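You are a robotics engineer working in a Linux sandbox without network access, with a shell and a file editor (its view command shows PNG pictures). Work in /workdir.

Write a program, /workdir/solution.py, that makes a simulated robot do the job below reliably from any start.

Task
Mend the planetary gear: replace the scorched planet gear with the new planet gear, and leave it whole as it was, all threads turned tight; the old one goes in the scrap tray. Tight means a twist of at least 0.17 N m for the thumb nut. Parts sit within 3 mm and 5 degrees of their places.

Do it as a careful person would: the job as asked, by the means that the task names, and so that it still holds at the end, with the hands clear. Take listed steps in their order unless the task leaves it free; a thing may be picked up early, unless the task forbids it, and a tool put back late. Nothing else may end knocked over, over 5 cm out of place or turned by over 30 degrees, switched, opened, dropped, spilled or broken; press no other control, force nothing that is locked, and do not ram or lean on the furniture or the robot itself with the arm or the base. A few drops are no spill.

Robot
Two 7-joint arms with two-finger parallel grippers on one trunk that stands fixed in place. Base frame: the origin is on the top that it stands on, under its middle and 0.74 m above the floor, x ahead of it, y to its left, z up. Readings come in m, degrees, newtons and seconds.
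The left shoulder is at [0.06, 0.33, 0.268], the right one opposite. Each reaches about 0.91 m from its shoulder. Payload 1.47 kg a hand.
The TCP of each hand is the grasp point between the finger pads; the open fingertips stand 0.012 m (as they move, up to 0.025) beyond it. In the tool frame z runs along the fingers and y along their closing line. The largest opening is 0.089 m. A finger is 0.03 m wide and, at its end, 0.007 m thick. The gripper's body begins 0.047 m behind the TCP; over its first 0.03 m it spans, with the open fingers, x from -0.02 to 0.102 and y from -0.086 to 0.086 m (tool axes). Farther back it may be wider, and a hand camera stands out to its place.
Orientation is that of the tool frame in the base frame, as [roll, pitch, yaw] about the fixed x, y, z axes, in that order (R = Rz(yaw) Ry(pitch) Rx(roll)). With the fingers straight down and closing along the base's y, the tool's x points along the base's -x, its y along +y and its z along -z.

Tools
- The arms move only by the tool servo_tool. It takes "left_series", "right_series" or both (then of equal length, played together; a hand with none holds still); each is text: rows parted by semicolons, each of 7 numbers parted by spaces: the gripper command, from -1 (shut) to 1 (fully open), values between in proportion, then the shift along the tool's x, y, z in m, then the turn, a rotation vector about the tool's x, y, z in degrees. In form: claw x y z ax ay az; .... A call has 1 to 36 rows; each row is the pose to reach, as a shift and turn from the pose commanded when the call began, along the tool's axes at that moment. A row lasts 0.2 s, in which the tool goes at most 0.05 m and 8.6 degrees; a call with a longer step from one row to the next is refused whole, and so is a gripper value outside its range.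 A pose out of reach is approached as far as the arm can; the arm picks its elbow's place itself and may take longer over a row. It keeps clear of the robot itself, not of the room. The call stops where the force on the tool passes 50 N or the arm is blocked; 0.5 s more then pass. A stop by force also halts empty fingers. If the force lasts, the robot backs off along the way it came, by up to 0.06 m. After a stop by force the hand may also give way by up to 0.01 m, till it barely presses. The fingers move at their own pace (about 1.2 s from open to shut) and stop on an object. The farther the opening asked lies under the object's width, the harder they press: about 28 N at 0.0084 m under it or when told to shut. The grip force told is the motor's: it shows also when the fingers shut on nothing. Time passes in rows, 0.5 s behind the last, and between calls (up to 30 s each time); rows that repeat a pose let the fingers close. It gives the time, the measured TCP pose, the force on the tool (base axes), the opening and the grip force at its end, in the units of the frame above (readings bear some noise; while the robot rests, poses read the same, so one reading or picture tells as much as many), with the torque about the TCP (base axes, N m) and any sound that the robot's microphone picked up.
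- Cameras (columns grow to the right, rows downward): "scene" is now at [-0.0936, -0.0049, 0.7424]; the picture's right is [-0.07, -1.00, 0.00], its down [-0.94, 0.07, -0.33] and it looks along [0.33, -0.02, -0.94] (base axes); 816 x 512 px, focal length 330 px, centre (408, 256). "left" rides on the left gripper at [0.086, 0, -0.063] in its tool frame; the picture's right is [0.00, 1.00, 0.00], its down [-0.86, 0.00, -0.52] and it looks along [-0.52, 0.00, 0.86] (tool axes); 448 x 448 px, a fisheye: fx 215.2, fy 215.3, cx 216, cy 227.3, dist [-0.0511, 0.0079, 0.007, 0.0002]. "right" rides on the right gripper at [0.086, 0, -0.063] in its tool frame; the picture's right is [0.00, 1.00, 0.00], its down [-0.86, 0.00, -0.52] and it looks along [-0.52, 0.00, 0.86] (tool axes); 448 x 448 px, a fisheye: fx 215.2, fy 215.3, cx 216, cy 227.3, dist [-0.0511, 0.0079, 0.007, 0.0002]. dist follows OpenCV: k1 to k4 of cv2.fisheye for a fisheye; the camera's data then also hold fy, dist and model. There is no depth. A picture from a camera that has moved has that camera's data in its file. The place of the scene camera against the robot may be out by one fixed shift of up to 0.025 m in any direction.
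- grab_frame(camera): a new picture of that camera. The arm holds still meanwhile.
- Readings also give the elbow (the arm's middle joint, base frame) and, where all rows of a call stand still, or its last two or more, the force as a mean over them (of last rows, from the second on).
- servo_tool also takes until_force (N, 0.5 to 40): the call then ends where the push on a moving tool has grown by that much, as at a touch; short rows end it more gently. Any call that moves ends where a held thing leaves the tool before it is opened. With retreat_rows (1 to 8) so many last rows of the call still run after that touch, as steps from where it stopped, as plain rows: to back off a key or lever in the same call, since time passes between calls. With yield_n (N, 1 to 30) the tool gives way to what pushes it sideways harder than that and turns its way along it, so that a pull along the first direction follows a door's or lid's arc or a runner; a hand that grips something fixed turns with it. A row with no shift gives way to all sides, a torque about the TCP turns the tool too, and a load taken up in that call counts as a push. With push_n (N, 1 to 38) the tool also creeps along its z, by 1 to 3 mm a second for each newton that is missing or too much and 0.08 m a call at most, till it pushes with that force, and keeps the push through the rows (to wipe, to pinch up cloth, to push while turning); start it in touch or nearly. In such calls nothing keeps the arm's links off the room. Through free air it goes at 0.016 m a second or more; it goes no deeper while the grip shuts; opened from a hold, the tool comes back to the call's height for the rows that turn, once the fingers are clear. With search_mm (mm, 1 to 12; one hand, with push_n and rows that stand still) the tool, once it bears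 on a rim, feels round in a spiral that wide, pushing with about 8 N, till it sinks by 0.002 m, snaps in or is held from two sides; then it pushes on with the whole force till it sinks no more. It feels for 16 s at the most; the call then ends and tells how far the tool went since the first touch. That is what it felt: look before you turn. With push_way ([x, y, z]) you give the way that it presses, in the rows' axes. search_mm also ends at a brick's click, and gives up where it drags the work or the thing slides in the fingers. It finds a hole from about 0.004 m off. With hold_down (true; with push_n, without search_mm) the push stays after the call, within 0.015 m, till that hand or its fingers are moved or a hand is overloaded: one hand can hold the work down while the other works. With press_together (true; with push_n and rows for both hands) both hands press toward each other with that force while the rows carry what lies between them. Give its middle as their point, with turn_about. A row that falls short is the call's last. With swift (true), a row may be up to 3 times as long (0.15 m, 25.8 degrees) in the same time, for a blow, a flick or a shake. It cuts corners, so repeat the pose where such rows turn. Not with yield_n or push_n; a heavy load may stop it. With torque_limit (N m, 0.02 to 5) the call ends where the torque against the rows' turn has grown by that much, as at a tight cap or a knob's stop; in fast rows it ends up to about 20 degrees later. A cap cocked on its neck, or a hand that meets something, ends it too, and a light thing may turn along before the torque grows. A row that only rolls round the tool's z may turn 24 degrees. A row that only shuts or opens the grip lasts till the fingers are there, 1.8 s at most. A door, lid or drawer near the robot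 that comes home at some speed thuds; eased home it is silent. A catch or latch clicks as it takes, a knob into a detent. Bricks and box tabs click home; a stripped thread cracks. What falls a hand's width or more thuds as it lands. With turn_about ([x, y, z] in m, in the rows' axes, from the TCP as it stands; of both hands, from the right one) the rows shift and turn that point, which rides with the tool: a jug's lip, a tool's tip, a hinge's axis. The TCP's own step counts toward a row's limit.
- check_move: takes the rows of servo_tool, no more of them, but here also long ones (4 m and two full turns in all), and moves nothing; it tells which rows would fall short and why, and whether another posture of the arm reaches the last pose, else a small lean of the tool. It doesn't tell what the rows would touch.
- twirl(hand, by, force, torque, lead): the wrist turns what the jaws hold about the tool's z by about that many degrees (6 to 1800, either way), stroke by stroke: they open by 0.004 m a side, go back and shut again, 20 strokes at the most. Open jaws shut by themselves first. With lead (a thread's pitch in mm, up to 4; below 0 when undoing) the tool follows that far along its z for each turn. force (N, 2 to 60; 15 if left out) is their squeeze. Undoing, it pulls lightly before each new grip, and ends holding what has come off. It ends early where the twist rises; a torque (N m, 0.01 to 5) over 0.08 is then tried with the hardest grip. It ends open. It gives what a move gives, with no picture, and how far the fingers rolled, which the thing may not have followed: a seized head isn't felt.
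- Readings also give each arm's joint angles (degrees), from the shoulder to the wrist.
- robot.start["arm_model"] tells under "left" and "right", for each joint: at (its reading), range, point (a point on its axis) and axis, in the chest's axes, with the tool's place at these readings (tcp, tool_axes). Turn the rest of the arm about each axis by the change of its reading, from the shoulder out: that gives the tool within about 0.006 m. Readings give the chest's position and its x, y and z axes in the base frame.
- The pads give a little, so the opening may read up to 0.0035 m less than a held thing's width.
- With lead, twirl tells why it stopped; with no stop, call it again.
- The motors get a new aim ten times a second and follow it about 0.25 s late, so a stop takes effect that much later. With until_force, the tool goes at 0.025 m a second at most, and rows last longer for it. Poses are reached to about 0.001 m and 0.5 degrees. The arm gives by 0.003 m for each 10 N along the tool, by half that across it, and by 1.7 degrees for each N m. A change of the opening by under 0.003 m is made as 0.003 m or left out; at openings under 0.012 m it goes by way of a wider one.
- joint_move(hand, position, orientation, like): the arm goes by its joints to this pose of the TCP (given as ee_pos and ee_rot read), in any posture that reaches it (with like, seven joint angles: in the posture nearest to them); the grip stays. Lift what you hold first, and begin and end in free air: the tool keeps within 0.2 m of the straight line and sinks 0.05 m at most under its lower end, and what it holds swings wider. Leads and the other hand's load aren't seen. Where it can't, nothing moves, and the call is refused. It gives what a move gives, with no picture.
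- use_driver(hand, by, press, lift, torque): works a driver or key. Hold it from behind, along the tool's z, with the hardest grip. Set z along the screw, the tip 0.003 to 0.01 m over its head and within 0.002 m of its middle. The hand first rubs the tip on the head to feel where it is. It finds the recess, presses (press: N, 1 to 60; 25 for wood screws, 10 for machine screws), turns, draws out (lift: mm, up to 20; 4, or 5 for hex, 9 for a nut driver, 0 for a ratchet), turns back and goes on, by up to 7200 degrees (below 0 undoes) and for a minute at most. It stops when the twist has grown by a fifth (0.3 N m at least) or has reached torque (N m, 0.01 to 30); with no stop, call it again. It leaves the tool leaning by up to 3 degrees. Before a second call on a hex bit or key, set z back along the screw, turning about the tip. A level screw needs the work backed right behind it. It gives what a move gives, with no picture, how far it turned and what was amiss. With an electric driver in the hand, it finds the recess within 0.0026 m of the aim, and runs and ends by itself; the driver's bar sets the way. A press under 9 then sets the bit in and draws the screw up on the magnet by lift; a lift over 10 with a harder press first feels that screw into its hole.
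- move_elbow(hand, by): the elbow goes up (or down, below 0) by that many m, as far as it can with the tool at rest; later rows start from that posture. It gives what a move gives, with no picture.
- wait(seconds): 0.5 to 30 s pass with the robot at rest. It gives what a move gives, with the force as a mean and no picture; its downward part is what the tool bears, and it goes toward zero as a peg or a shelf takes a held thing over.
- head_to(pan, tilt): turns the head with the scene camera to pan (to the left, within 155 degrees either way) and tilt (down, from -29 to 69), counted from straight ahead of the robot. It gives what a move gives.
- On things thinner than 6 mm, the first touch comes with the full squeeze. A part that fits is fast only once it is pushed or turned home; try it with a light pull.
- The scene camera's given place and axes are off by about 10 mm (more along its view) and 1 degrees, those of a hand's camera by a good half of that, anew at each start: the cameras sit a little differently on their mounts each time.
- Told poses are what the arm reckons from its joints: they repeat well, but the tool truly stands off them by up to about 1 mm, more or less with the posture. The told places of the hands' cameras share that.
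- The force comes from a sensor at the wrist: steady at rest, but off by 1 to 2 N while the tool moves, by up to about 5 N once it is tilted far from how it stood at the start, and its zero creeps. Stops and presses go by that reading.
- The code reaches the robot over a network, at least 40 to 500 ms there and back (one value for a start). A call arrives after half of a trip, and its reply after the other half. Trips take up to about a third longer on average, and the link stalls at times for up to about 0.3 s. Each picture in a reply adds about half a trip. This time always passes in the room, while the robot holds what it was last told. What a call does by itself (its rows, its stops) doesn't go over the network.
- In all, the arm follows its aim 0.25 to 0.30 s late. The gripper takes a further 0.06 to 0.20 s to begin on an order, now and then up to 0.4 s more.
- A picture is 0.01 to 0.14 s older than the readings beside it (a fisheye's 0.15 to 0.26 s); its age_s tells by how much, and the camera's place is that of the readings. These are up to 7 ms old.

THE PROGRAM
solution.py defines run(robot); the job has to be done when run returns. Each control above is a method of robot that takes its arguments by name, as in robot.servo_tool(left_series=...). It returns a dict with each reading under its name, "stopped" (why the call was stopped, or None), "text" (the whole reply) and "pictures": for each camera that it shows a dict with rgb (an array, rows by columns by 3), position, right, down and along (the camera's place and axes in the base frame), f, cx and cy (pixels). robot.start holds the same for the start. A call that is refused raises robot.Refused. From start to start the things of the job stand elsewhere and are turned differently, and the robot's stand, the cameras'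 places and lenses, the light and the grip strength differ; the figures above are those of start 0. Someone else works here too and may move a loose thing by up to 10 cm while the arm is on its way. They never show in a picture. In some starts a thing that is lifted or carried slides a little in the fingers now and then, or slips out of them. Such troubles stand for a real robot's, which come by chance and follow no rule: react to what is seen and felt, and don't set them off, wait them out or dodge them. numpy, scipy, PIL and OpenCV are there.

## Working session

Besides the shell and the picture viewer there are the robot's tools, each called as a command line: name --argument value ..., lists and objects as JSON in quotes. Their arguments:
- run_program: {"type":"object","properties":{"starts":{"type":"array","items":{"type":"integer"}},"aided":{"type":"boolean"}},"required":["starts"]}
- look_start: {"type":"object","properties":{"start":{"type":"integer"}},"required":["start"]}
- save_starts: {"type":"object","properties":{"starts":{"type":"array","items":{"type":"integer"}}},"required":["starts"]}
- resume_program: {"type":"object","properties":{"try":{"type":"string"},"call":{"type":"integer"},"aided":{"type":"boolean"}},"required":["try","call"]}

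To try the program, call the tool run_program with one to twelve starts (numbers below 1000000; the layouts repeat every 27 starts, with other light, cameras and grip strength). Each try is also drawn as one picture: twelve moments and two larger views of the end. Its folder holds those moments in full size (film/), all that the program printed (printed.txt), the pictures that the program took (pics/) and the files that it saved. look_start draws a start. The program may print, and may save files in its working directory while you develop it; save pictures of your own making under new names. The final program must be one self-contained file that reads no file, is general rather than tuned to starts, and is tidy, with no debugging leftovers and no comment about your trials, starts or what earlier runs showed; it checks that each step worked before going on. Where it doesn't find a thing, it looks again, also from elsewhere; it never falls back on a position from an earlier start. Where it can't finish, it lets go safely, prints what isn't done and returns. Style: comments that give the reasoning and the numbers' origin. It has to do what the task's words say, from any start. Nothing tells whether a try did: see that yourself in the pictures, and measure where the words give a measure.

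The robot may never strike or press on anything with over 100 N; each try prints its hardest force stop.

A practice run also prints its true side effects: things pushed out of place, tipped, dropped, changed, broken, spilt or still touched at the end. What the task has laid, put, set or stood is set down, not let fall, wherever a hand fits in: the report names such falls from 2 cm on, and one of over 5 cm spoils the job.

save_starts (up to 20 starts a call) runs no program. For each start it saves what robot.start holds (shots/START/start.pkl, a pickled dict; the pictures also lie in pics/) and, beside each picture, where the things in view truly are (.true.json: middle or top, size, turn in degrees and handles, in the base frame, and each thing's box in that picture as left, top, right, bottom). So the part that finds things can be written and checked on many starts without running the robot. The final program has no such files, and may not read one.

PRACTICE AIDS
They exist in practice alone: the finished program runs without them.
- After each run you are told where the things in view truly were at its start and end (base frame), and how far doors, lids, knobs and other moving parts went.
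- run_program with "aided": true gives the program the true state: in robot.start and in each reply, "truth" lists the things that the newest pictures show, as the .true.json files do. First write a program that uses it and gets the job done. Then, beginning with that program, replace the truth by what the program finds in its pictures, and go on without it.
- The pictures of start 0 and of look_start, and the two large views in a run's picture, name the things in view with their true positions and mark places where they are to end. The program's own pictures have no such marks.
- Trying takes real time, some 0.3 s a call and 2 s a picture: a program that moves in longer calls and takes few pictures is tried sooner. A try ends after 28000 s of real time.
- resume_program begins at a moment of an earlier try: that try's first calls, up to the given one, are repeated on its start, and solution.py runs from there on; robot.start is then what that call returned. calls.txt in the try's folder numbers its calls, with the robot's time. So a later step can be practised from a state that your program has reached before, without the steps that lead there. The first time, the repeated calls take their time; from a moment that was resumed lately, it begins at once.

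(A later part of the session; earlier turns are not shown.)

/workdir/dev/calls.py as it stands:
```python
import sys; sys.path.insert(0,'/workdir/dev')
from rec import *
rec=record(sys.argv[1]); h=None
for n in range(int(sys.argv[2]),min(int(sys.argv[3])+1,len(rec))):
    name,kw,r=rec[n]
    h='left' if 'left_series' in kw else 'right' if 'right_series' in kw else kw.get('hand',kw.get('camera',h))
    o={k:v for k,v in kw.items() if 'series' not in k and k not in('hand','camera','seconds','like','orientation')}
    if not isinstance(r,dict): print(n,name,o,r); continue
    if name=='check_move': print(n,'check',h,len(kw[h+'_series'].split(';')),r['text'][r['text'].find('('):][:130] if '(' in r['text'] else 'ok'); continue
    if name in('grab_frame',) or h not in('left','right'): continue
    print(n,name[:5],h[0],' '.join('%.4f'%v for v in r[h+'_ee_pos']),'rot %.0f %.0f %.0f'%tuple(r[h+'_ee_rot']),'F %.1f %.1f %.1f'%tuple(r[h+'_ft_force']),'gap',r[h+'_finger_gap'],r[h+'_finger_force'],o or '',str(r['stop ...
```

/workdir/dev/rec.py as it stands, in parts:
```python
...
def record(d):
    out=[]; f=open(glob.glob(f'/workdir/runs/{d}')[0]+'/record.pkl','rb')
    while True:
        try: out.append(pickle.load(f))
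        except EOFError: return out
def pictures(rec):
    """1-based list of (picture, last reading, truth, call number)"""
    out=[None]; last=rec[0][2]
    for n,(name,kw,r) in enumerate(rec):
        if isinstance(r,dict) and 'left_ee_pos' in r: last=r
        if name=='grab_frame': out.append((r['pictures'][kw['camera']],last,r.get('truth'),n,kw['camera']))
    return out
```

```bash
cd /workdir && grep -n "" runs/030_start62/log.txt | sed -n 1,140p | cut -c1-175 | awk 'NR>=20'; echo; grep -i "wheel\|MISHAP\|FALLEN\|moved" runs/030_start59/log.txt | cut -c1-170
```

```text
20: 416s c195 p24 parked ([0.1726 0.1598], 0.0000) [0.1718 0.1600] 94.0000
21: 428s c205 p25 gripped carrier expected [-0.0002 0.0005] seen [0.0002 0.0000] above -0.0001
22: 438s c210 p26 over spot carrier [0.3037 -0.1920] 0.0000 0.0360
23: 441s c212 p26 set down carrier 0.0003 True
24: 445s c216 p27 parked ([0.3028 -0.1921], 0.0000) [0.3031 -0.1924] -119.8952
25: 457s c225 p28 gripped scorched planet expected [0.0003 0.0006] seen None above 0.0004
26: 465s c230 p29 tray ([0.0177 -0.1530], 0) ([0.0147 -0.1530], 0) [0.0177 -0.1530 0.0466 0.0000 0.0000 -0.0000] 0.0322
27: 469s c232 p29 set down scorched planet 0.0002 True
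28: 473s c237 p30 in tray 1.0999
29: 483s c249 p32 moved new planet [0.1829 -0.2209] [0.2081 -0.1718]
30: 498s c262 p35 picked new planet expected [0.0001 -0.0000] seen [-0.0001 0.0003]
31: 502s c265 p35 STOPPED servo_tool stopped in row 8 (left hand): the held thing left the tool; the commanded pose is now the measured one
32: 502s c265 p35 MISHAP new planet Astray('the fingers are empty')
33: 520s c280 p38 lying new planet [0.1734 -0.0722 0.0130] [-0.0863 0.0152 -1.0] 1.0526 0.6943
34: 520s c280 p38 FALLEN new planet [0.1734 -0.0722 0.0130] [-0.0863 0.0152 -1.0]
35: 528s c283 p38 grip [0.1739 -0.0612 0.0332 -90.0 38.0 0.0000] 0.0400 [-0.0130 -0.0000] -25.0000 0.0470
36: 532s c284 p38 MISHAP new planet Trouble('the hand met something on its way down')
37: 556s c439 p42 lying new planet [0.1327 0.0750 0.0260] [0.0872 0.0000 1.0] 0.8212 -0.0005
38: 574s c523 p45 lying new planet [0.3207 -0.0000 0.0190] [0.6 0.0774 -0.8] 0.6183 0.6565
39: 621s c818 p52 lying new planet [0.0917 0.2800 0.0450] [0.4175 -0.1137 0.9] 0.6310 0.4690
40: 640s c910 p55 lying new planet [0.3427 0.2720 0.0520] [-0.1973 0.1903 -1.0] 0.7306 0.8560
41: 654s c926 p58 lying new planet [0.3827 0.2810 0.0530] [-0.1013 0.2425 -1.0] 0.6064 0.8618
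42: 667s c976 p60 lying new planet [0.0727 0.2860 0.0200] [-0.2516 0.7 -0.7] 0.7710 0.9077
43: 679s c1004 p62 lying new planet [0.0957 0.3070 0.0150] [-0.4290 0.4536 -0.8] 0.6477 0.7870
44: 700s c1096 p65 lying new planet [0.1127 0.2990 0.0560] [-0.5 0.2320 -0.8] 0.9418 0.9157
45: 712s c1125 p67 lying new planet [0.0727 0.2910 0.0140] [-0.3434 0.2530 -0.9] 0.8725 0.9371
46: 712s c1125 p67 FALLEN new planet [0.0727 0.2910 0.0140] [-0.3434 0.2530 -0.9]
47: 712s c1188 p67 MISHAP new planet OutOfReach('the new planet lies where the hand does not get at it')
48: 784s c1262 p81 lying new planet [0.0977 0.3150 0.0150] [-0.4495 0.6 -0.7] 0.6472 0.7640
49: 802s c1290 p84 lying new planet [0.0914 0.3019 0.0150] [-0.2746 0.5 -0.8] 0.8957 0.9877
50: 819s c1314 p87 lying new planet [0.1004 0.3239 0.0150] [-0.1917 0.4513 -0.9] 0.6496 0.6907
51: 836s c1339 p90 lying new planet [0.0924 0.3009 0.0150] [-0.3704 0.3617 -0.9] 0.6521 0.5929
52: 858s c1360 p93 lying new planet [0.0424 0.2849 0.0400] [0.0266 -0.8 0.6] 0.5449 0.9612
53: 874s c1374 p96 lying new planet [0.0874 0.2849 0.0340] [-0.2916 0.0232 -1.0] 0.5747 0.5557
54: 893s c1390 p99 lying new planet [0.3624 0.2679 0.0120] [-0.0411 -0.1785 -1.0] 0.9110 0.7773
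55: 909s c1402 p102 lying new planet [0.3984 0.2409 0.0540] [0.4992 0.0823 -0.9] 0.5987 0.6193
56: 926s c1415 p105 lying new planet [0.3914 0.1629 0.0390] [0.3764 0.1042 -0.9] 0.9718 0.5855
57: 943s c1428 p108 lying new planet [0.4234 0.2469 0.0500] [0.0882 0.3334 -0.9] 0.6382 0.8818
58: 960s c1449 p111 lying new planet [0.0044 0.0589 0.0600] [-0.7 -0.6 0.4471] 0.4184 -0.2218
59: 976s c1462 p114 lying new planet [0.2004 0.0349 0.0260] [0.0000 0.0000 1.0] 0.6951 0.0000
60: 993s c1475 p117 lying new planet [0.2074 0.0349 0.0260] [0.4238 -0.0057 -0.9] 0.5542 -0.0106
61:1010s c1494 p120 lying new planet [0.4894 0.2739 0.0660] [0.7 0.3149 -0.7] 0.7097 0.7089
62:1028s c1513 p123 lying new planet [0.6 0.2439 0.0940] [0.8 0.2603 -0.5] 0.3576 0.6845
63:1044s c1525 p126 lying new planet [-0.0626 -0.0211 0.0410] [-0.0850 1.0 0.0900] 0.3399 0.1740
64:1061s c1538 p129 lying new planet [0.1734 -0.0731 0.0140] [-0.0152 0.0863 -1.0] 1.1599 0.7630
65:1077s c1551 p132 lying new planet [0.1734 -0.0731 0.0140] [-0.1734 -0.0000 -1.0] 1.1955 0.7448
66:1077s c1551 p132 FALLEN new planet [0.1734 -0.0731 0.0140] [-0.1734 -0.0000 -1.0]
67:1086s c1556 p132 grip [0.1744 -0.0869 0.0315 90.0 50.0 0.0000] 0.0405 [-0.0133 0.0000] -25.0000 0.0470
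68:1101s c1564 p133 over spot new planet [0.2957 0.0320] 0.0000 0.0388
69:1102s c1565 p133 MISHAP new planet Trouble('the hand met something on its way down')
70:1106s c1569 p134 over spot new planet [0.2877 -0.0480] 0.0000 0.0355
71:1108s c1570 p134 MISHAP new planet Trouble('the hand met something on its way down')
72:1111s c1574 p135 over spot new planet [0.2877 0.0280] 0.0000 0.0359
73:1113s c1575 p135 MISHAP new planet Trouble('the hand met something on its way down')
74:1117s c1579 p136 over spot new planet [0.2877 -0.0480] 0.0000 0.0360
75:1120s c1581 p136 set down new planet 0.0085 True
76:1122s c1583 p136 parked None [0.2880 -0.0476] -94.7221
77:1122s c1583 p136 MISHAP new planet Astray('the new planet is not seen to stand where it was put')
78:1138s c1598 p139 lying new planet [0.2650 -0.0466 0.0140] [-0.2572 0.0884 -1.0] 1.1177 0.6539
79:1138s c1598 p139 FALLEN new planet [0.2650 -0.0466 0.0140] [-0.2572 0.0884 -1.0]
80:1144s c1600 p139 grip [0.2588 -0.0420 0.0316 -33.8 38.0 0.0000] 0.0376 [-0.0122 -0.0000] -25.0000 0.0470
81:1157s c1607 p140 over spot new planet [0.2957 -0.0040] -22.5000 0.0396
82:1159s c1608 p140 MISHAP new planet Trouble('the hand met something on its way down')
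83:1162s c1612 p141 over spot new planet [0.2797 -0.0720] 0.0000 0.0355
84:1166s c1614 p141 set down new planet 0.0015 True
85:1168s c1616 p141 parked None [0.2798 -0.0721] -60.8721
86:1168s c1616 p141 MISHAP new planet Astray('the new planet is not seen to stand where it was put')
87:1185s c1631 p144 lying new planet [0.2598 -0.0641 0.0140] [-0.1728 -0.1009 -1.0] 1.1204 0.6977
88:1185s c1631 p144 FALLEN new planet [0.2598 -0.0641 0.0140] [-0.1728 -0.1009 -1.0]
89:1191s c1633 p144 grip [0.2672 -0.0635 0.0335 0.0000 -25.0 0.0000] 0.0333 [0.0169 -0.0000] 50.0000 0.0470
90:1205s c1640 p145 over spot new planet [0.2957 -0.0160] 67.5000 0.0403
91:1209s c1642 p145 set down new planet 0.0017 True
92:1211s c1644 p145 parked None [0.2956 -0.0164] 6.0279
93:1211s c1644 p145 MISHAP new planet Astray('the new planet is not seen to stand where it was put')
94:1226s c1679 p147 lying new planet [0.3056 0.0116 0.0140] [-0.1736 0.0000 -1.0] 1.2506 0.6593
95:1226s c1679 p147 FALLEN new planet [0.3056 0.0116 0.0140] [-0.1736 0.0000 -1.0]
96:1232s c1685 p147 grip [0.2981 0.0081 0.0317 22.5 38.0 0.0000] 0.0378 [-0.0120 0.0000] -25.0000 0.0470
97:1244s c1692 p148 over spot new planet [0.2877 -0.0760] 0.0000 0.0408
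98:1248s c1694 p148 set down new planet 0.0021 True
99:1250s c1696 p148 parked None [0.2880 -0.0760] -16.2721
100:1250s c1696 p148 MISHAP new planet Astray('the new planet is not seen to stand where it was put')
101:1262s c1731 p150 lying new planet [0.2600 -0.0780 0.0190] [0.3406 0.2322 0.9] 1.1082 0.6959
102:1262s c1731 p150 FALLEN new planet [0.2600 -0.0780 0.0190] [0.3406 0.2322 0.9]
103:1266s c1733 p150 grip [0.2694 -0.0717 0.0435 33.8 -25.0 0.0000] 0.0391 [-0.0002 -0.0000] -0.6575 0.0240
104:1270s c1734 p150 MISHAP new planet Trouble('the hand met something on its way down')
105:1283s c1769 p152 lying new planet [0.2600 -0.0780 0.0190] [0.1728 0.1427 1.0] 1.0964 0.7384
106:1283s c1769 p152 FALLEN new planet [0.2600 -0.0780 0.0190] [0.1728 0.1427 1.0]
107:1287s c1771 p152 grip [0.2637 -0.0732 0.0473 56.2 -12.0 0.0000] 0.0425 [0.0002 0.0000] 0.4206 0.0240
108:1293s c1774 p152 MISHAP new planet Astray('the fingers are empty')
109:1307s c1809 p154 lying new planet [0.2600 -0.0780 0.0180] [0.2132 0.1845 1.0] 1.1105 0.7456
110:1307s c1809 p154 FALLEN new planet [0.2600 -0.0780 0.0180] [0.2132 0.1845 1.0]
111:1310s c1811 p154 grip [0.2679 -0.0725 0.0468 33.8 0.0000 0.0000] 0.0431 [-0.0012 -0.0000] 16.2586 0.0240
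112:1316s c1814 p154 MISHAP new planet Astray('the fingers are empty')
113:1330s c1849 p156 lying new planet [0.2600 -0.0780 0.0180] [0.2132 0.1845 1.0] 1.1144 0.7500
114:1330s c1849 p156 FALLEN new planet [0.2600 -0.0780 0.0180] [0.2132 0.1845 1.0]
115:1336s c1851 p156 grip [0.2657 -0.0751 0.0463 202.5 12.0 0.0000] 0.0430 [-0.0014 0.0000] -3.5855 0.0240
116:1342s c1854 p156 MISHAP new planet Astray('the fingers are empty')
117:1361s c1890 p158 lying new planet [0.2600 -0.0790 0.0180] [0.1728 0.1427 1.0] 1.1102 0.7419
118:1361s c1890 p158 FALLEN new planet [0.2600 -0.0790 0.0180] [0.1728 0.1427 1.0]
119:1365s c1892 p158 grip [0.2657 -0.0773 0.0463 11.2 -12.0 0.0000] 0.0434 [-0.0002 -0.0000] -0.5539 0.0240
120:1371s c1895 p158 MISHAP new planet Astray('the fingers are empty')
121:1384s c1930 p160 lying new planet [0.2580 -0.0790 0.0180] [0.2499 0.1525 1.0] 1.1096 0.7456
122:1384s c1930 p160 FALLEN new planet [0.2580 -0.0790 0.0180] [0.2499 0.1525 1.0]
123:1389s c1932 p160 grip [0.2627 -0.0768 0.0459 202.5 -12.0 0.0000] 0.0422 [-0.0012 0.0000] -25.0000 0.0240
124:1396s c1935 p160 MISHAP new planet Astray('the fingers are empty')
125:1413s c1971 p162 lying new planet [0.2580 -0.0790 0.0180] [0.1657 0.1488 1.0] 1.1140 0.7415
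126:1413s c1971 p162 FALLEN new planet [0.2580 -0.0790 0.0180] [0.1657 0.1488 1.0]
127:1416s c1973 p162 grip [0.2601 -0.0753 0.0480 67.5 12.0 0.0000] 0.0445 [0.0019 0.0000] 23.6439 0.0240
128:1422s c1976 p162 MISHAP new planet Astray('the fingers are empty')
129:1436s c2011 p164 lying new planet [0.2590 -0.0780 0.0200] [0.1728 0.1427 1.0] 1.0943 0.7342
130:1436s c2011 p164 FALLEN new planet [0.2590 -0.0780 0.0200] [0.1728 0.1427 1.0]
131:1440s c2013 p164 grip [0.2576 -0.0789 0.0338 0.0000 25.0 0.0000] 0.0291 [0.0038 0.0000] 35.0551 0.0470
132:1454s c2028 p165 over spot new planet [0.2957 -0.0040] 22.5000 0.0370
133:1457s c2030 p165 set down new planet 0.0060 True
134:1459s c2032 p165 parked None [0.2962 -0.0039] 6.2279
135:1459s c2032 p165 MISHAP new planet Astray('the new planet is not seen to stand where it was put')
136:1472s c2067 p167 lying new planet [0.3002 -0.0029 0.0130] [0.0091 -0.2505 -1.0] 1.2670 0.6857
137:1472s c2067 p167 FALLEN new planet [0.3002 -0.0029 0.0130] [0.0091 -0.2505 -1.0]
138:1476s c2069 p167 grip [0.2975 -0.0150 0.0304 78.8 50.0 0.0000] 0.0398 [-0.0136 -0.0000] -25.0000 0.0470
139:1490s c2076 p168 over spot new planet [0.2957 0.0400] 0.0000 0.0396
140:1493s c2078 p168 set down new planet 0.0069 True

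  65s c61 p13 gripped hand wheel expected [0.0002 0.0008] seen [-0.0008 0.0000] above 0.0002
  72s c66 p14 over spot hand wheel [0.2974 -0.0853] 0.0000 0.0358
  75s c68 p14 set down hand wheel 0.0002 True
 496s c261 p35 MISHAP new planet Trouble('the new planet has slid in the fingers')
 872s c474 p61 MISHAP thumb nut Trouble('the thumb nut has slid in the fingers')
1040s c568 p71 picked hand wheel expected [0.0005 -0.0000] seen [-0.0009 -0.0000]
1045s c573 p72 hover hand wheel [-0.0009 -0.0000] [-0.0013 0.0000] 0.0811
1049s c575 p72 probe hand wheel [0.0000 0.0000] foot 0.0689 F [-0.4000 0.0000 -0.3000]
1053s c577 p72 wheel True -0.0004 [-3.2 -9.4 23.4]
1058s c582 p73 fitted hand wheel [-0.0007 0.0013]
```

View /workdir/runs/030_start62/film.png

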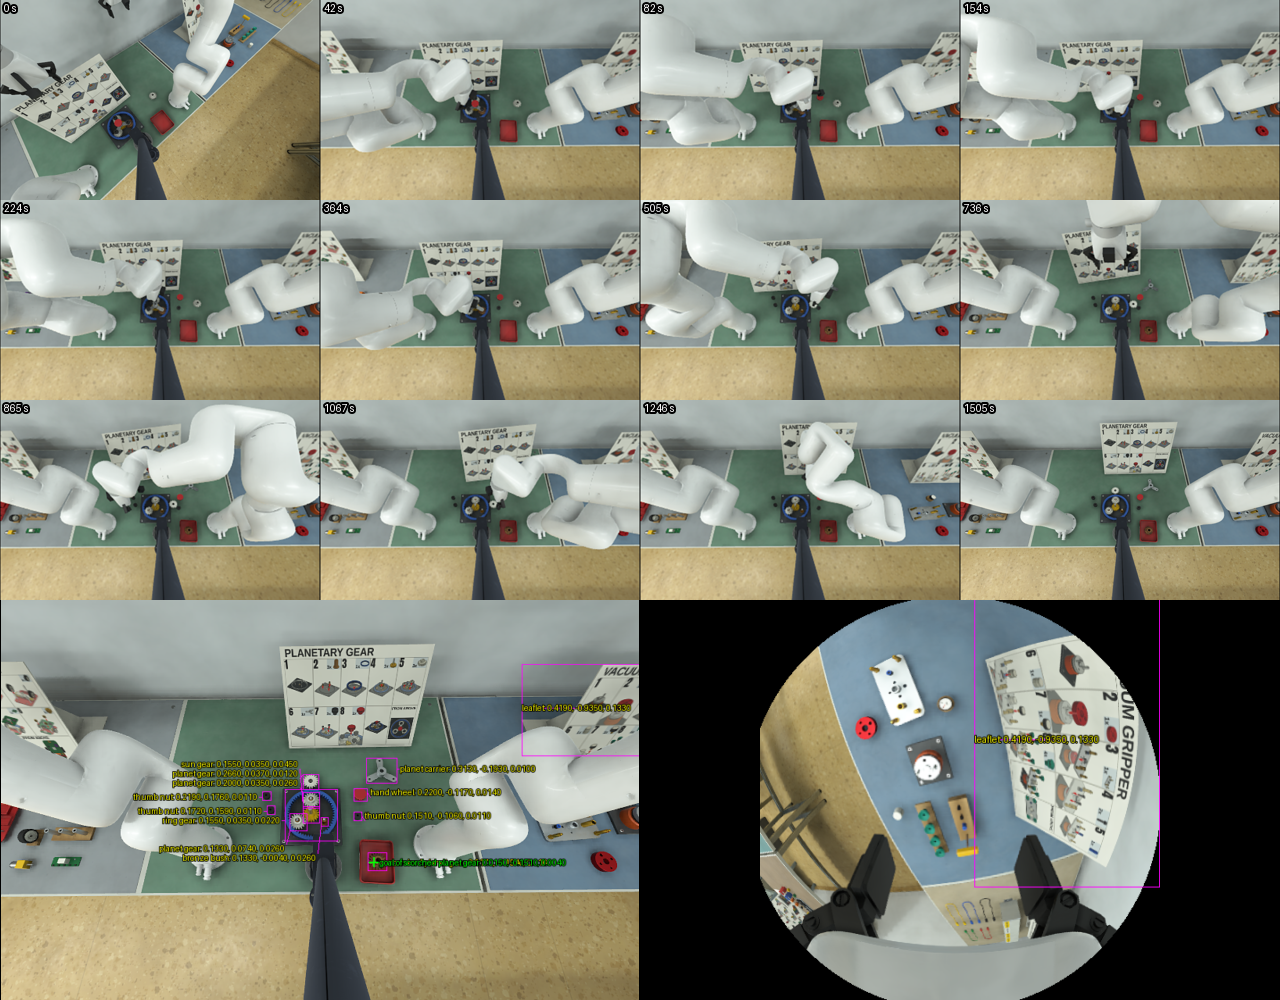

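```bash
cd /workdir && ls runs/030_start62/pics | head -5; cat dev/rec.py dev/views.py | head -70; sed -n '/^def solid/,/^# ------.*moving/p' main.py
```

```text
000_left.json
000_left.png
000_right.json
000_right.png
000_scene.json
import pickle,sys,glob,numpy as np,cv2
sys.path[:0]=['/workdir','/workdir/dev']
from v0 import save
np.set_printoptions(linewidth=200,suppress=True,precision=2)
def record(d):
    out=[]; f=open(glob.glob(f'/workdir/runs/{d}')[0]+'/record.pkl','rb')
    while True:
        try: out.append(pickle.load(f))
        except EOFError: return out
def pictures(rec):
    """1-based list of (picture, last reading, truth, call number)"""
    out=[None]; last=rec[0][2]
    for n,(name,kw,r) in enumerate(rec):
        if isinstance(r,dict) and 'left_ee_pos' in r: last=r
        if name=='grab_frame': out.append((r['pictures'][kw['camera']],last,r.get('truth'),n,kw['camera']))
    return out
"""Calibrated views of a recorded run."""
import sys; sys.path.insert(0,'/workdir/dev')
from rec import *
import os,re
import main as M
from main import *
class Run:
    def __init__(s,d):
        s.d=d; s.rec=record(d); s.P=pictures(s.rec); s.start=s.rec[0][2]
        s.log=open(glob.glob(f'/workdir/runs/{d}')[0]+'/log.txt').read().split('\n')
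        first=[i for i in range(1,len(s.P)) if s.P[i][4]!='scene'][0]; s.hand=s.P[first][4]
        s.mount,s.mat=np.zeros(6),None
        cache=f'/tmp/cal_{d}.pkl'
        if not os.path.exists(cache):
            vs=[s.view(i) for i in range(first,first+11) if s.P[i][1][s.hand+'_finger_gap']>0.08]
            ring=find_ring(vs[0],np.array(s.P[first][1][s.hand+'_ee_pos'][:2]),0.09)
            s.mount,s.centre=fit_mount([v.picture for v in vs],ring[0])
            v=s.view(first); v.learn_mat(s.centre)
            pickle.dump((s.mount,s.centre,v.mat),open(cache,'wb'))
        s.mount,s.centre,s.mat=pickle.load(open(cache,'rb'))
    def view(s,i):
        pic,last,_,_,h=s.P[i]
        place=np.array(last[h+'_ee_pos']); axes=Rotation.from_euler('xyz',last[h+'_ee_rot'],degrees=True).as_matrix()
        st=s.start; a0=Rotation.from_euler('xyz',st[h+'_ee_rot'],degrees=True).as_matrix()
        lens=(st['pictures'][h]['position']-np.array(st[h+'_ee_pos']))@a0
        view=View(dict(pic,position=place+axes@lens),s.mount,s.mat); half=last[h+'_finger_gap']/2
        for side in (-1,1):
            finger=[(x,side*y,z) for x in(-.02,.02) for z,sp in((.027,.012),(-.04,.05)) for y in(half-.002,half+sp)]
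            view.hide(place+np.array(finger)@axes.T)
        view.clear[310:]=False
        return view
    def at(s,pattern):
        return [int(l.split()[2][1:]) for l in s.log if re.search(pattern,l) and re.match(r' *\d+s c\d+ p\d+',l)]
    def truth(s,i,name):
        n=s.P[i][3]
        for m in range(n,min(n+2,len(s.rec))):
            r=s.rec[m][2]
            if isinstance(r,dict) and r.get('truth'):
                t=[t for t in r['truth'] if t['name']==name]
                if t: return t
        return []
    def tcp(s,i): return np.array(s.P[i][1][s.P[i][4]+'_ee_pos'])
RUNS=lambda p:[d.split('/')[-1] for d in sorted(glob.glob('/workdir/runs/'+p))]
def solid(kind):
    """The corners of a part's convex pieces, counted from its middle."""
    pieces = [drum([0], *piece) for piece in kind.stack]
    if kind is CARRIER:
        pieces += [drum([0, STUD_RADIUS * unit(angle)], ARM_HALF, 0, kind.waist) for angle in (0, 120, 240)]
    return np.array(pieces) - [0, 0, kind.height / 2]


def attitudes(kind, step):
    """The ways a part may lie. On the mat a nut rests on its foot, foot and head, side or head."""
    tilts = (0, 64, 90, 180) if kind is NUT else range(0, 91 if kind is CARRIER else 181, step)
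    return [Rotation.from_euler('ZYZ', [way, tilt, spin - way], degrees=True).as_matrix() for tilt in tilts
            for way in np.linspace(0, 360, 1 + int(360 / step * math.sin(math.radians(tilt))), endpoint=False)
            for spin in (range(0, 120, 15) if kind is CARRIER else [0])]


def match_solid(views, kind, near, reach, guesses, barred):
    """The middle and attitude at which a part's outlines cover its colour best, and how well, up to 1.

    A wide search wants other colours round the outline, or a big patch of the colour would win.
    A narrow one wants the bore's dark mouth as well, as outlines say little about the tilt.
    """
    spacing, step = max(reach / 20, min(reach / 4, 0.002)), max(reach / 25, kind.radius / 20)
    rise = 0 if kind is NUT else min(reach, 0.038)
    spots = grid(near, reach, spacing)
    places = np.concatenate([np.dstack([spots, np.full(spots.shape[:2], z)])
                             for z in near[2] + np.arange(-rise, rise + spacing / 2, spacing)])
    xy, half = grid(near, kind.radius + 0.015 + 1.5 * reach, step), round((kind.radius + 0.016) / step)

    def shadow(view, pieces):
        image = np.zeros((2 * half + 1,) * 2, np.uint8)
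        for piece in (view.cast(near + pieces, near[2]) - near[:2]) / step + half:
            cv2.fillConvexPoly(image, cv2.convexHull((8 * piece[:, ::-1]).astype(np.int32)), 1, shift=3)
        return image

    sights = []
    for view in views:
        masks = view.masks(xy, near[2])
        # Low down, a nut's wall mirrors the mat and looks like any shadow, so shade counts neither way.
        against = ~masks[kind.colour] & ~(masks['shade'] & (kind is NUT))
        colour = (1. * masks[kind.colour] - against) * masks['seen']
        cells = ((view.cast(places, near[2]) - xy[0, 0]) / step)[..., ::-1].astype(np.float32)
        sights.append((view, colour, np.log(view.sample(xy, near[2]).mean(-1) + 8), cells))
    pieces, off_limits, best = solid(kind), barred(places), (-np.inf, near, guesses[0], -1)
    for axes in guesses:
        points, fill, bore, area = pieces @ axes.T, 0, 0, 0
        for view, colour, brightness, cells in sights:
            shape = shadow(view, points)
            kernel, area = shape.astype(np.float32), area + shape.sum()
            if reach > 0.02:
                band = ndimage.binary_dilation(shape, iterations=round(0.009 / step)) & ~ndimage.binary_dilation(shape)
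                kernel -= band * (shape.sum() / band.sum())
            elif kind.bore:
                level = np.sign(axes[:, 2] @ (view.place - near)) * kind.height / 2
                mouth, face = (shadow(view, [drum([0], radius, level) @ axes.T])
                               for radius in (kind.bore, kind.bore + 0.0035))
                contrast = correlate(brightness, (face - mouth) / max((face - mouth).sum(), 1) - mouth / mouth.sum())
                bore += 6 * mouth.sum() * cv2.remap(contrast.clip(max=0.7), cells, None, cv2.INTER_LINEAR)
            fill += cv2.remap(correlate(colour, kernel), cells, None, cv2.INTER_LINEAR)
        score = np.where(off_limits | (places[..., 2] + points[..., 2].min() < -0.002), -np.inf, fill + bore)
        if score.max() > best[0]:
            best = score.max(), places.reshape(-1, 3)[score.argmax()], axes, fill.flat[score.argmax()] / area
    return best[1:]


def find_lying(views, kind, near, barred):
    """Middle and axes of a part that lies anyhow within 0.08 m, to 3 mm and 10 degrees, or None."""
    middle = np.r_[near, kind.height / 2 if kind is NUT else 0.048]
    middle, axes, contrast = match_solid(views, kind, middle, 0.08, attitudes(kind, 30), barred)
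    middle, axes, fill = match_solid(views, kind, middle, 0.012, attitudes(kind, 20), barred)
    for step in (10, 5):
        tips = (0,) if kind is NUT else (-step, 0, step)
        guesses = [Rotation.from_rotvec(by, degrees=True).as_matrix() @ axes
                  for by in itertools.product(tips, tips, (-step, 0, step))]
        middle, axes, fill = match_solid(views, kind, middle, 0.004, guesses, barred)
    note('lying', kind.name, middle, axes[:, 2], contrast, fill)
    # Much on the bench is grey enough to pass for a nut's black, so a nut must stand out better.
    return (middle, axes) if contrast > (0.85 if kind is NUT else 0.7) and fill > 0.3 else None


def find_tray(view, near, within):
    """Middle and turn of the red tray, or None. What the hand hides counts neither way."""
    step = 0.003
    xy = grid(near, within + 0.1, step)
    # Seen aslant, only the tray's own outline is red both at the rim's height and at the foot's.
    rim, foot = view.masks(xy, TRAY_RIM), view.masks(xy, 0.002)
    seen = rim['seen'] & foot['seen']
    red = seen & rim['red'] & foot['red']
    patch, best = grid((0, 0), 0.095, step), (0.65, None)
    for turn in range(0, 180, 4):
        kernel = stencil((abs(turned(patch, -turn)) - TRAY_HALF).max(-1), (0.001, 0.014))
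        inside, round_it = (correlate(red, part) / (correlate(seen, part) + 0.02)
                            for part in (kernel.clip(0), -kernel.clip(max=0)))
        score = (inside - round_it) * (correlate(seen, kernel.clip(0)) > 0.3) * (length(xy - near) < within)
        if score.max() > best[0]:
            best = score.max(), (xy.reshape(-1, 2)[score.argmax()], turn)
    return best[1]


def find_studs(views, centre):
    """Azimuths of the three studs, from the nuts on them; that of the scorched planet comes first."""
    angles = np.arange(0, 360, 1.0)
    # A nut's bore is a dark spot that stays on the studs' circle, at the nut's height, in every view.
    spot = 0
    for view in views:
        for radius, sign in ((0.0015, -1), (0.0055, 1)):
            points = centre + STUD_RADIUS * unit(angles)[:, None] + radius * unit(np.arange(0, 360, 30))
            spot = spot + sign * np.log(view.sample(points, NUT.seat + NUT.height).mean(-1) + 8).mean(1)
    studs = spot.reshape(3, -1).sum(0).argmax() + np.array([0., 120, 240])
    offsets = [wrap(azimuth(top - centre) - stud) for view in views for stud in studs
               if (top := find_top(view, NUT, centre + STUD_RADIUS * unit(stud), NUT.seat, 0.002)) is not None]
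    if len(offsets) < len(views):
        raise Trouble('the thumb nuts are not to be seen')
    studs += np.median(offsets)
    brown = []
    for stud in studs:
        xy = grid(centre + STUD_RADIUS * unit(stud), 0.02, 0.001)
        brown.append(np.mean([view.masks(xy, OLD.seat + TOOTH_TOP)['brown'].mean() for view in views]))
    # Carrier and nut hide most of a planet, so a small share of brown has to do.
    if max(brown) < 0.08 or max(brown) < 2 * np.median(brown):
        raise Trouble('no planet looks scorched')
    return wrap(np.roll(studs, -np.argmax(brown)))


def meshing_turn(view, centre, stud):
    """Azimuth that a tooth of the planet on this stud must have to stand in a gap of the ring."""
    angles, rgb = round_trip(view, centre, RING_TOP, (RING_PITCH_RADIUS - 0.0015, RING_PITCH_RADIUS + 0.0015))
    gap = phase(-blueness(rgb), angles, RING_TEETH)[0]
    return stud + (gap - stud) * RING_TEETH / TEETH


# ---------------------------------------------------------------------------------- moving
```

```bash
cd /workdir && cat > /tmp/sheet.py <<'E'
import sys; sys.path.insert(0,'/workdir/dev')
from rec import *
rec=record(sys.argv[1]); P=pictures(rec); ims=[]
for i in map(int,sys.argv[3:]):
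    im=np.ascontiguousarray(np.array(P[i][0]['rgb'])[20:340,64:384]); im=cv2.resize(im,None,fx=1.25,fy=1.25,interpolation=cv2.INTER_CUBIC)
    cv2.putText(im,'p%d'%i,(4,16),0,.6,(255,255,0),2); ims.append(im)
while len(ims)%4: ims.append(np.zeros_like(ims[0]))
cv2.imwrite(sys.argv[2],np.vstack([np.hstack(ims[k:k+4]) for k in range(0,len(ims),4)])[...,::-1])
E
python /tmp/sheet.py 030_start62 /tmp/s62.png 36 37 38 39 133 136 137 138 149 150 151 152; python dev/calls.py 030_start62 262 292 | cut -c1-200
```

```text
263 servo l 0.2076 -0.1719 0.0518 rot -180 -0 67 F -0.3 -1.0 -0.7 gap 0.0237 28.2  
264 check left 16 ok
265 servo l 0.1694 -0.0842 0.0776 rot 180 0 64 F -0.4 -1.0 -0.5 gap 0.0 23.0  in row 8 (left hand): the held thing left the tool; the comman
266 servo l 0.1692 -0.0842 0.0776 rot 180 0 64 F -0.2 -1.1 -0.5 gap 0.034 0.1  
267 servo l 0.1693 -0.0843 0.1244 rot 180 0 64 F -0.5 -1.1 -0.8 gap 0.034 0.0  
268 servo l 0.1694 -0.0844 0.1243 rot 180 0 64 F -0.3 -1.1 -0.6 gap 0.034 0.3  
269 check left 20 ok
270 servo l 0.1688 -0.0847 0.1353 rot 180 0 -80 F -0.4 -1.1 -0.3 gap 0.0883 0.0  
271 wait l 0.1687 -0.0846 0.1352 rot -180 0 -80 F -0.3 -1.2 -0.3 gap 0.0883 0.0  
273 check left 12 ok
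274 servo l 0.1694 -0.0842 0.1346 rot 180 -0 0 F -0.5 -1.0 -0.4 gap 0.0883 0.0  
275 wait l 0.1694 -0.0843 0.1346 rot 180 -0 0 F -0.4 -1.1 -0.3 gap 0.0883 0.1  
277 check left 11 ok
278 servo l 0.1695 -0.0841 0.1352 rot 180 0 80 F -0.4 -0.9 -0.4 gap 0.0883 0.1  
279 wait l 0.1695 -0.0841 0.1352 rot 180 0 80 F -0.3 -0.9 -0.5 gap 0.0883 0.1  
281 check left 25 ok
282 servo l 0.1740 -0.0630 0.1253 rot -180 -35 -75 F -0.4 -0.8 -0.5 gap 0.0575 0.1  
283 servo l 0.1733 -0.0612 0.1250 rot 180 -38 -90 F -0.5 -0.7 -0.9 gap 0.0575 0.0  
284 servo l 0.1734 -0.0612 0.0446 rot 180 -38 -90 F -0.3 -0.5 -0.1 gap 0.0575 0.0 {'until_force': 3} in row 19 (left hand): the force on the tool changed by as muc
285 servo l 0.1735 -0.0612 0.0447 rot 180 -38 -90 F -0.4 -0.4 -0.4 gap 0.0657 0.0  
286 servo l 0.1732 -0.0608 0.1252 rot 180 -38 -90 F -0.4 -0.5 -0.8 gap 0.0657 0.1  
287 servo l 0.1735 -0.0610 0.1257 rot 180 0 -90 F -0.6 -1.0 -0.5 gap 0.0657 0.0  
288 check left 3 ok
289 servo l 0.1729 -0.0723 0.1353 rot -180 0 -80 F -0.6 -1.0 -0.1 gap 0.0883 0.0  
290 wait l 0.1728 -0.0721 0.1355 rot -180 0 -80 F -0.3 -1.0 -0.2 gap 0.0883 0.0  
292 check left 12 (row 8: the arm would meet the robot's body; short by 0.0 m and 3.0 degrees; another posture of the arm reaches the last pose)
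```

View /tmp/s62.png

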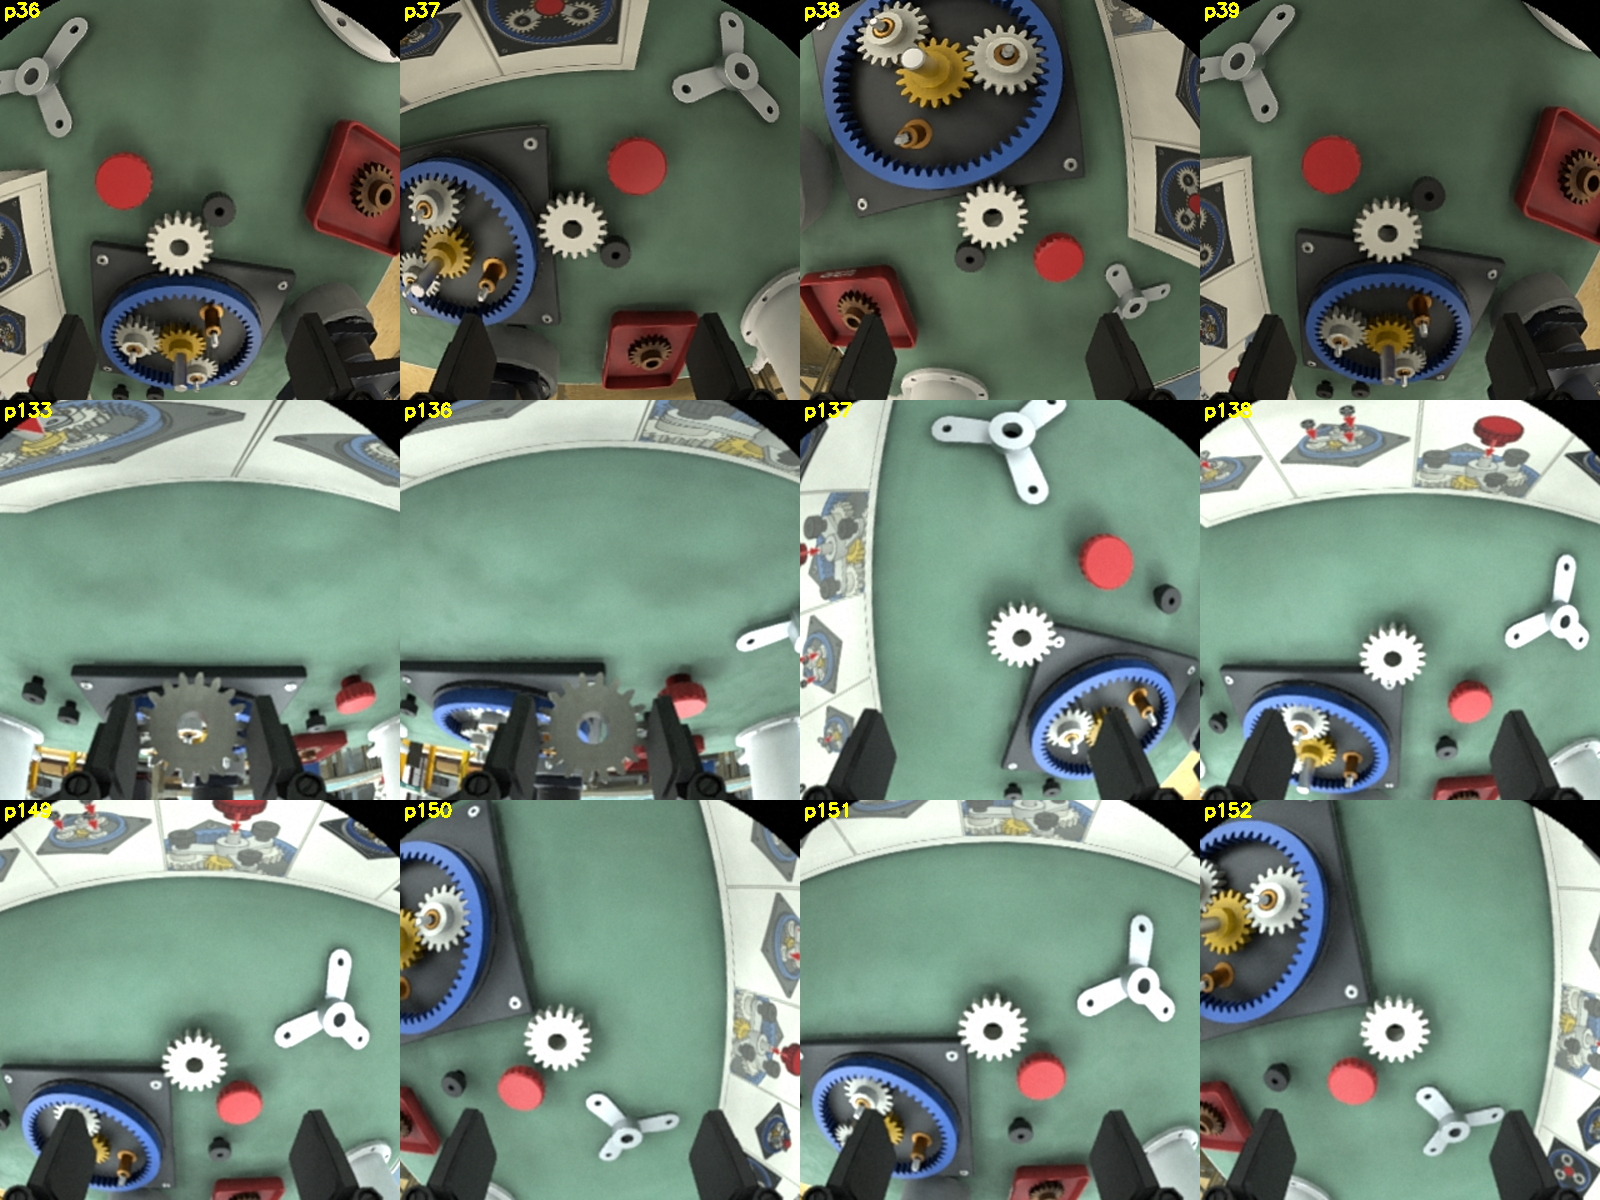

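```bash
cd /workdir && ls runs | sed 's/_start.*//' | uniq -c | tr '\n' ' '; echo; grep -l -i "inject" runs/*/log.txt | sed 's/_start.*//;s/runs.//' | uniq -c | tr '\n' ' '; echo; for f in $(grep -L -i "inject" runs/*/log.txt); do grep -A3 "left the tool" $f | grep -h "MISHAP\|FALLEN" | head -4 | cut -c1-130 | sed "s#^#$(echo $f | cut -d/ -f2) #"; done; cat dev/inj.sh; ls dev
```

```text
      1 003       1 004       1 005       1 006       1 007       1 008       1 009       1 010       3 011       4 012       2 013       1 014       4 015       4 016       1 017      12 018       8 019      10 020      12 021       6 022       4 023       4 024       4 025       4 026      12 027       4 028      12 029       6 030 
      4 023       4 024       3 025       4 026       4 028 
021_start10  301s c133 p19 MISHAP thumb nut Astray('the fingers are empty')
021_start10  542s c288 p46 MISHAP carrier Astray('the fingers are empty')
021_start10  563s c301 p47 MISHAP carrier Astray('the fingers are empty')
021_start10  579s c311 p48 MISHAP carrier Astray('the fingers are empty')
021_start21  604s c351 p57 MISHAP scorched planet Astray('the fingers are empty')
021_start21  669s c419 p74 MISHAP scorched planet Astray('the scorched planet is not to be seen')
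027_start38  564s c288 p40 MISHAP carrier Astray('the fingers are empty')
027_start38  582s c303 p43 FALLEN carrier [0.3134 0.2657 0.0100] [0.0000 0.0000 1.0]
027_start38  631s c334 p48 MISHAP carrier Astray('the fingers are empty')
027_start38  649s c349 p51 FALLEN carrier [0.3171 0.1936 0.0100] [0.0000 0.0000 1.0]
027_start39  579s c279 p38 MISHAP carrier Astray('the fingers are empty')
027_start39  597s c294 p41 FALLEN carrier [0.1151 0.0300 0.0200] [0.0825 0.0834 1.0]
027_start45  572s c255 p34 MISHAP new planet Astray('the fingers are empty')
027_start45  593s c270 p37 FALLEN new planet [0.1183 0.1682 0.0140] [-0.0038 0.0870 1.0]
027_start46  567s c281 p38 MISHAP carrier Astray('the fingers are empty')
027_start46  585s c296 p41 FALLEN carrier [0.3258 0.2125 0.0100] [0.0000 0.0000 1.0]
030_start62  502s c265 p35 MISHAP new planet Astray('the fingers are empty')
030_start62  520s c280 p38 FALLEN new planet [0.1734 -0.0722 0.0130] [-0.0863 0.0152 -1.0]
#!/bin/sh
# usage: inj.sh 'SEED=..; CHANCE=..; DROPS={..}; SKIP=(..)'
sh build.sh; (cat main.py; echo; echo "$1"; cat dev/inject.py src/z_dev.py) > solution.py; python -c "import ast;ast.parse(open('solution.py').read())"
arm.py
base.py
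cal0.py
cal1.py
cal2.py
calls.py
drop_test.py
drop_test2.py
ed.py
events.py
fallen.py
final.py
inj.sh
inj_turn.py
inject.py
lie.py
lie_test.py
mont.py
mounts.pkl
reachshow.py
rec.py
rsum.sh
samples.pkl
samples.py
show_s.py
sum.sh
v0.py
views.py
```

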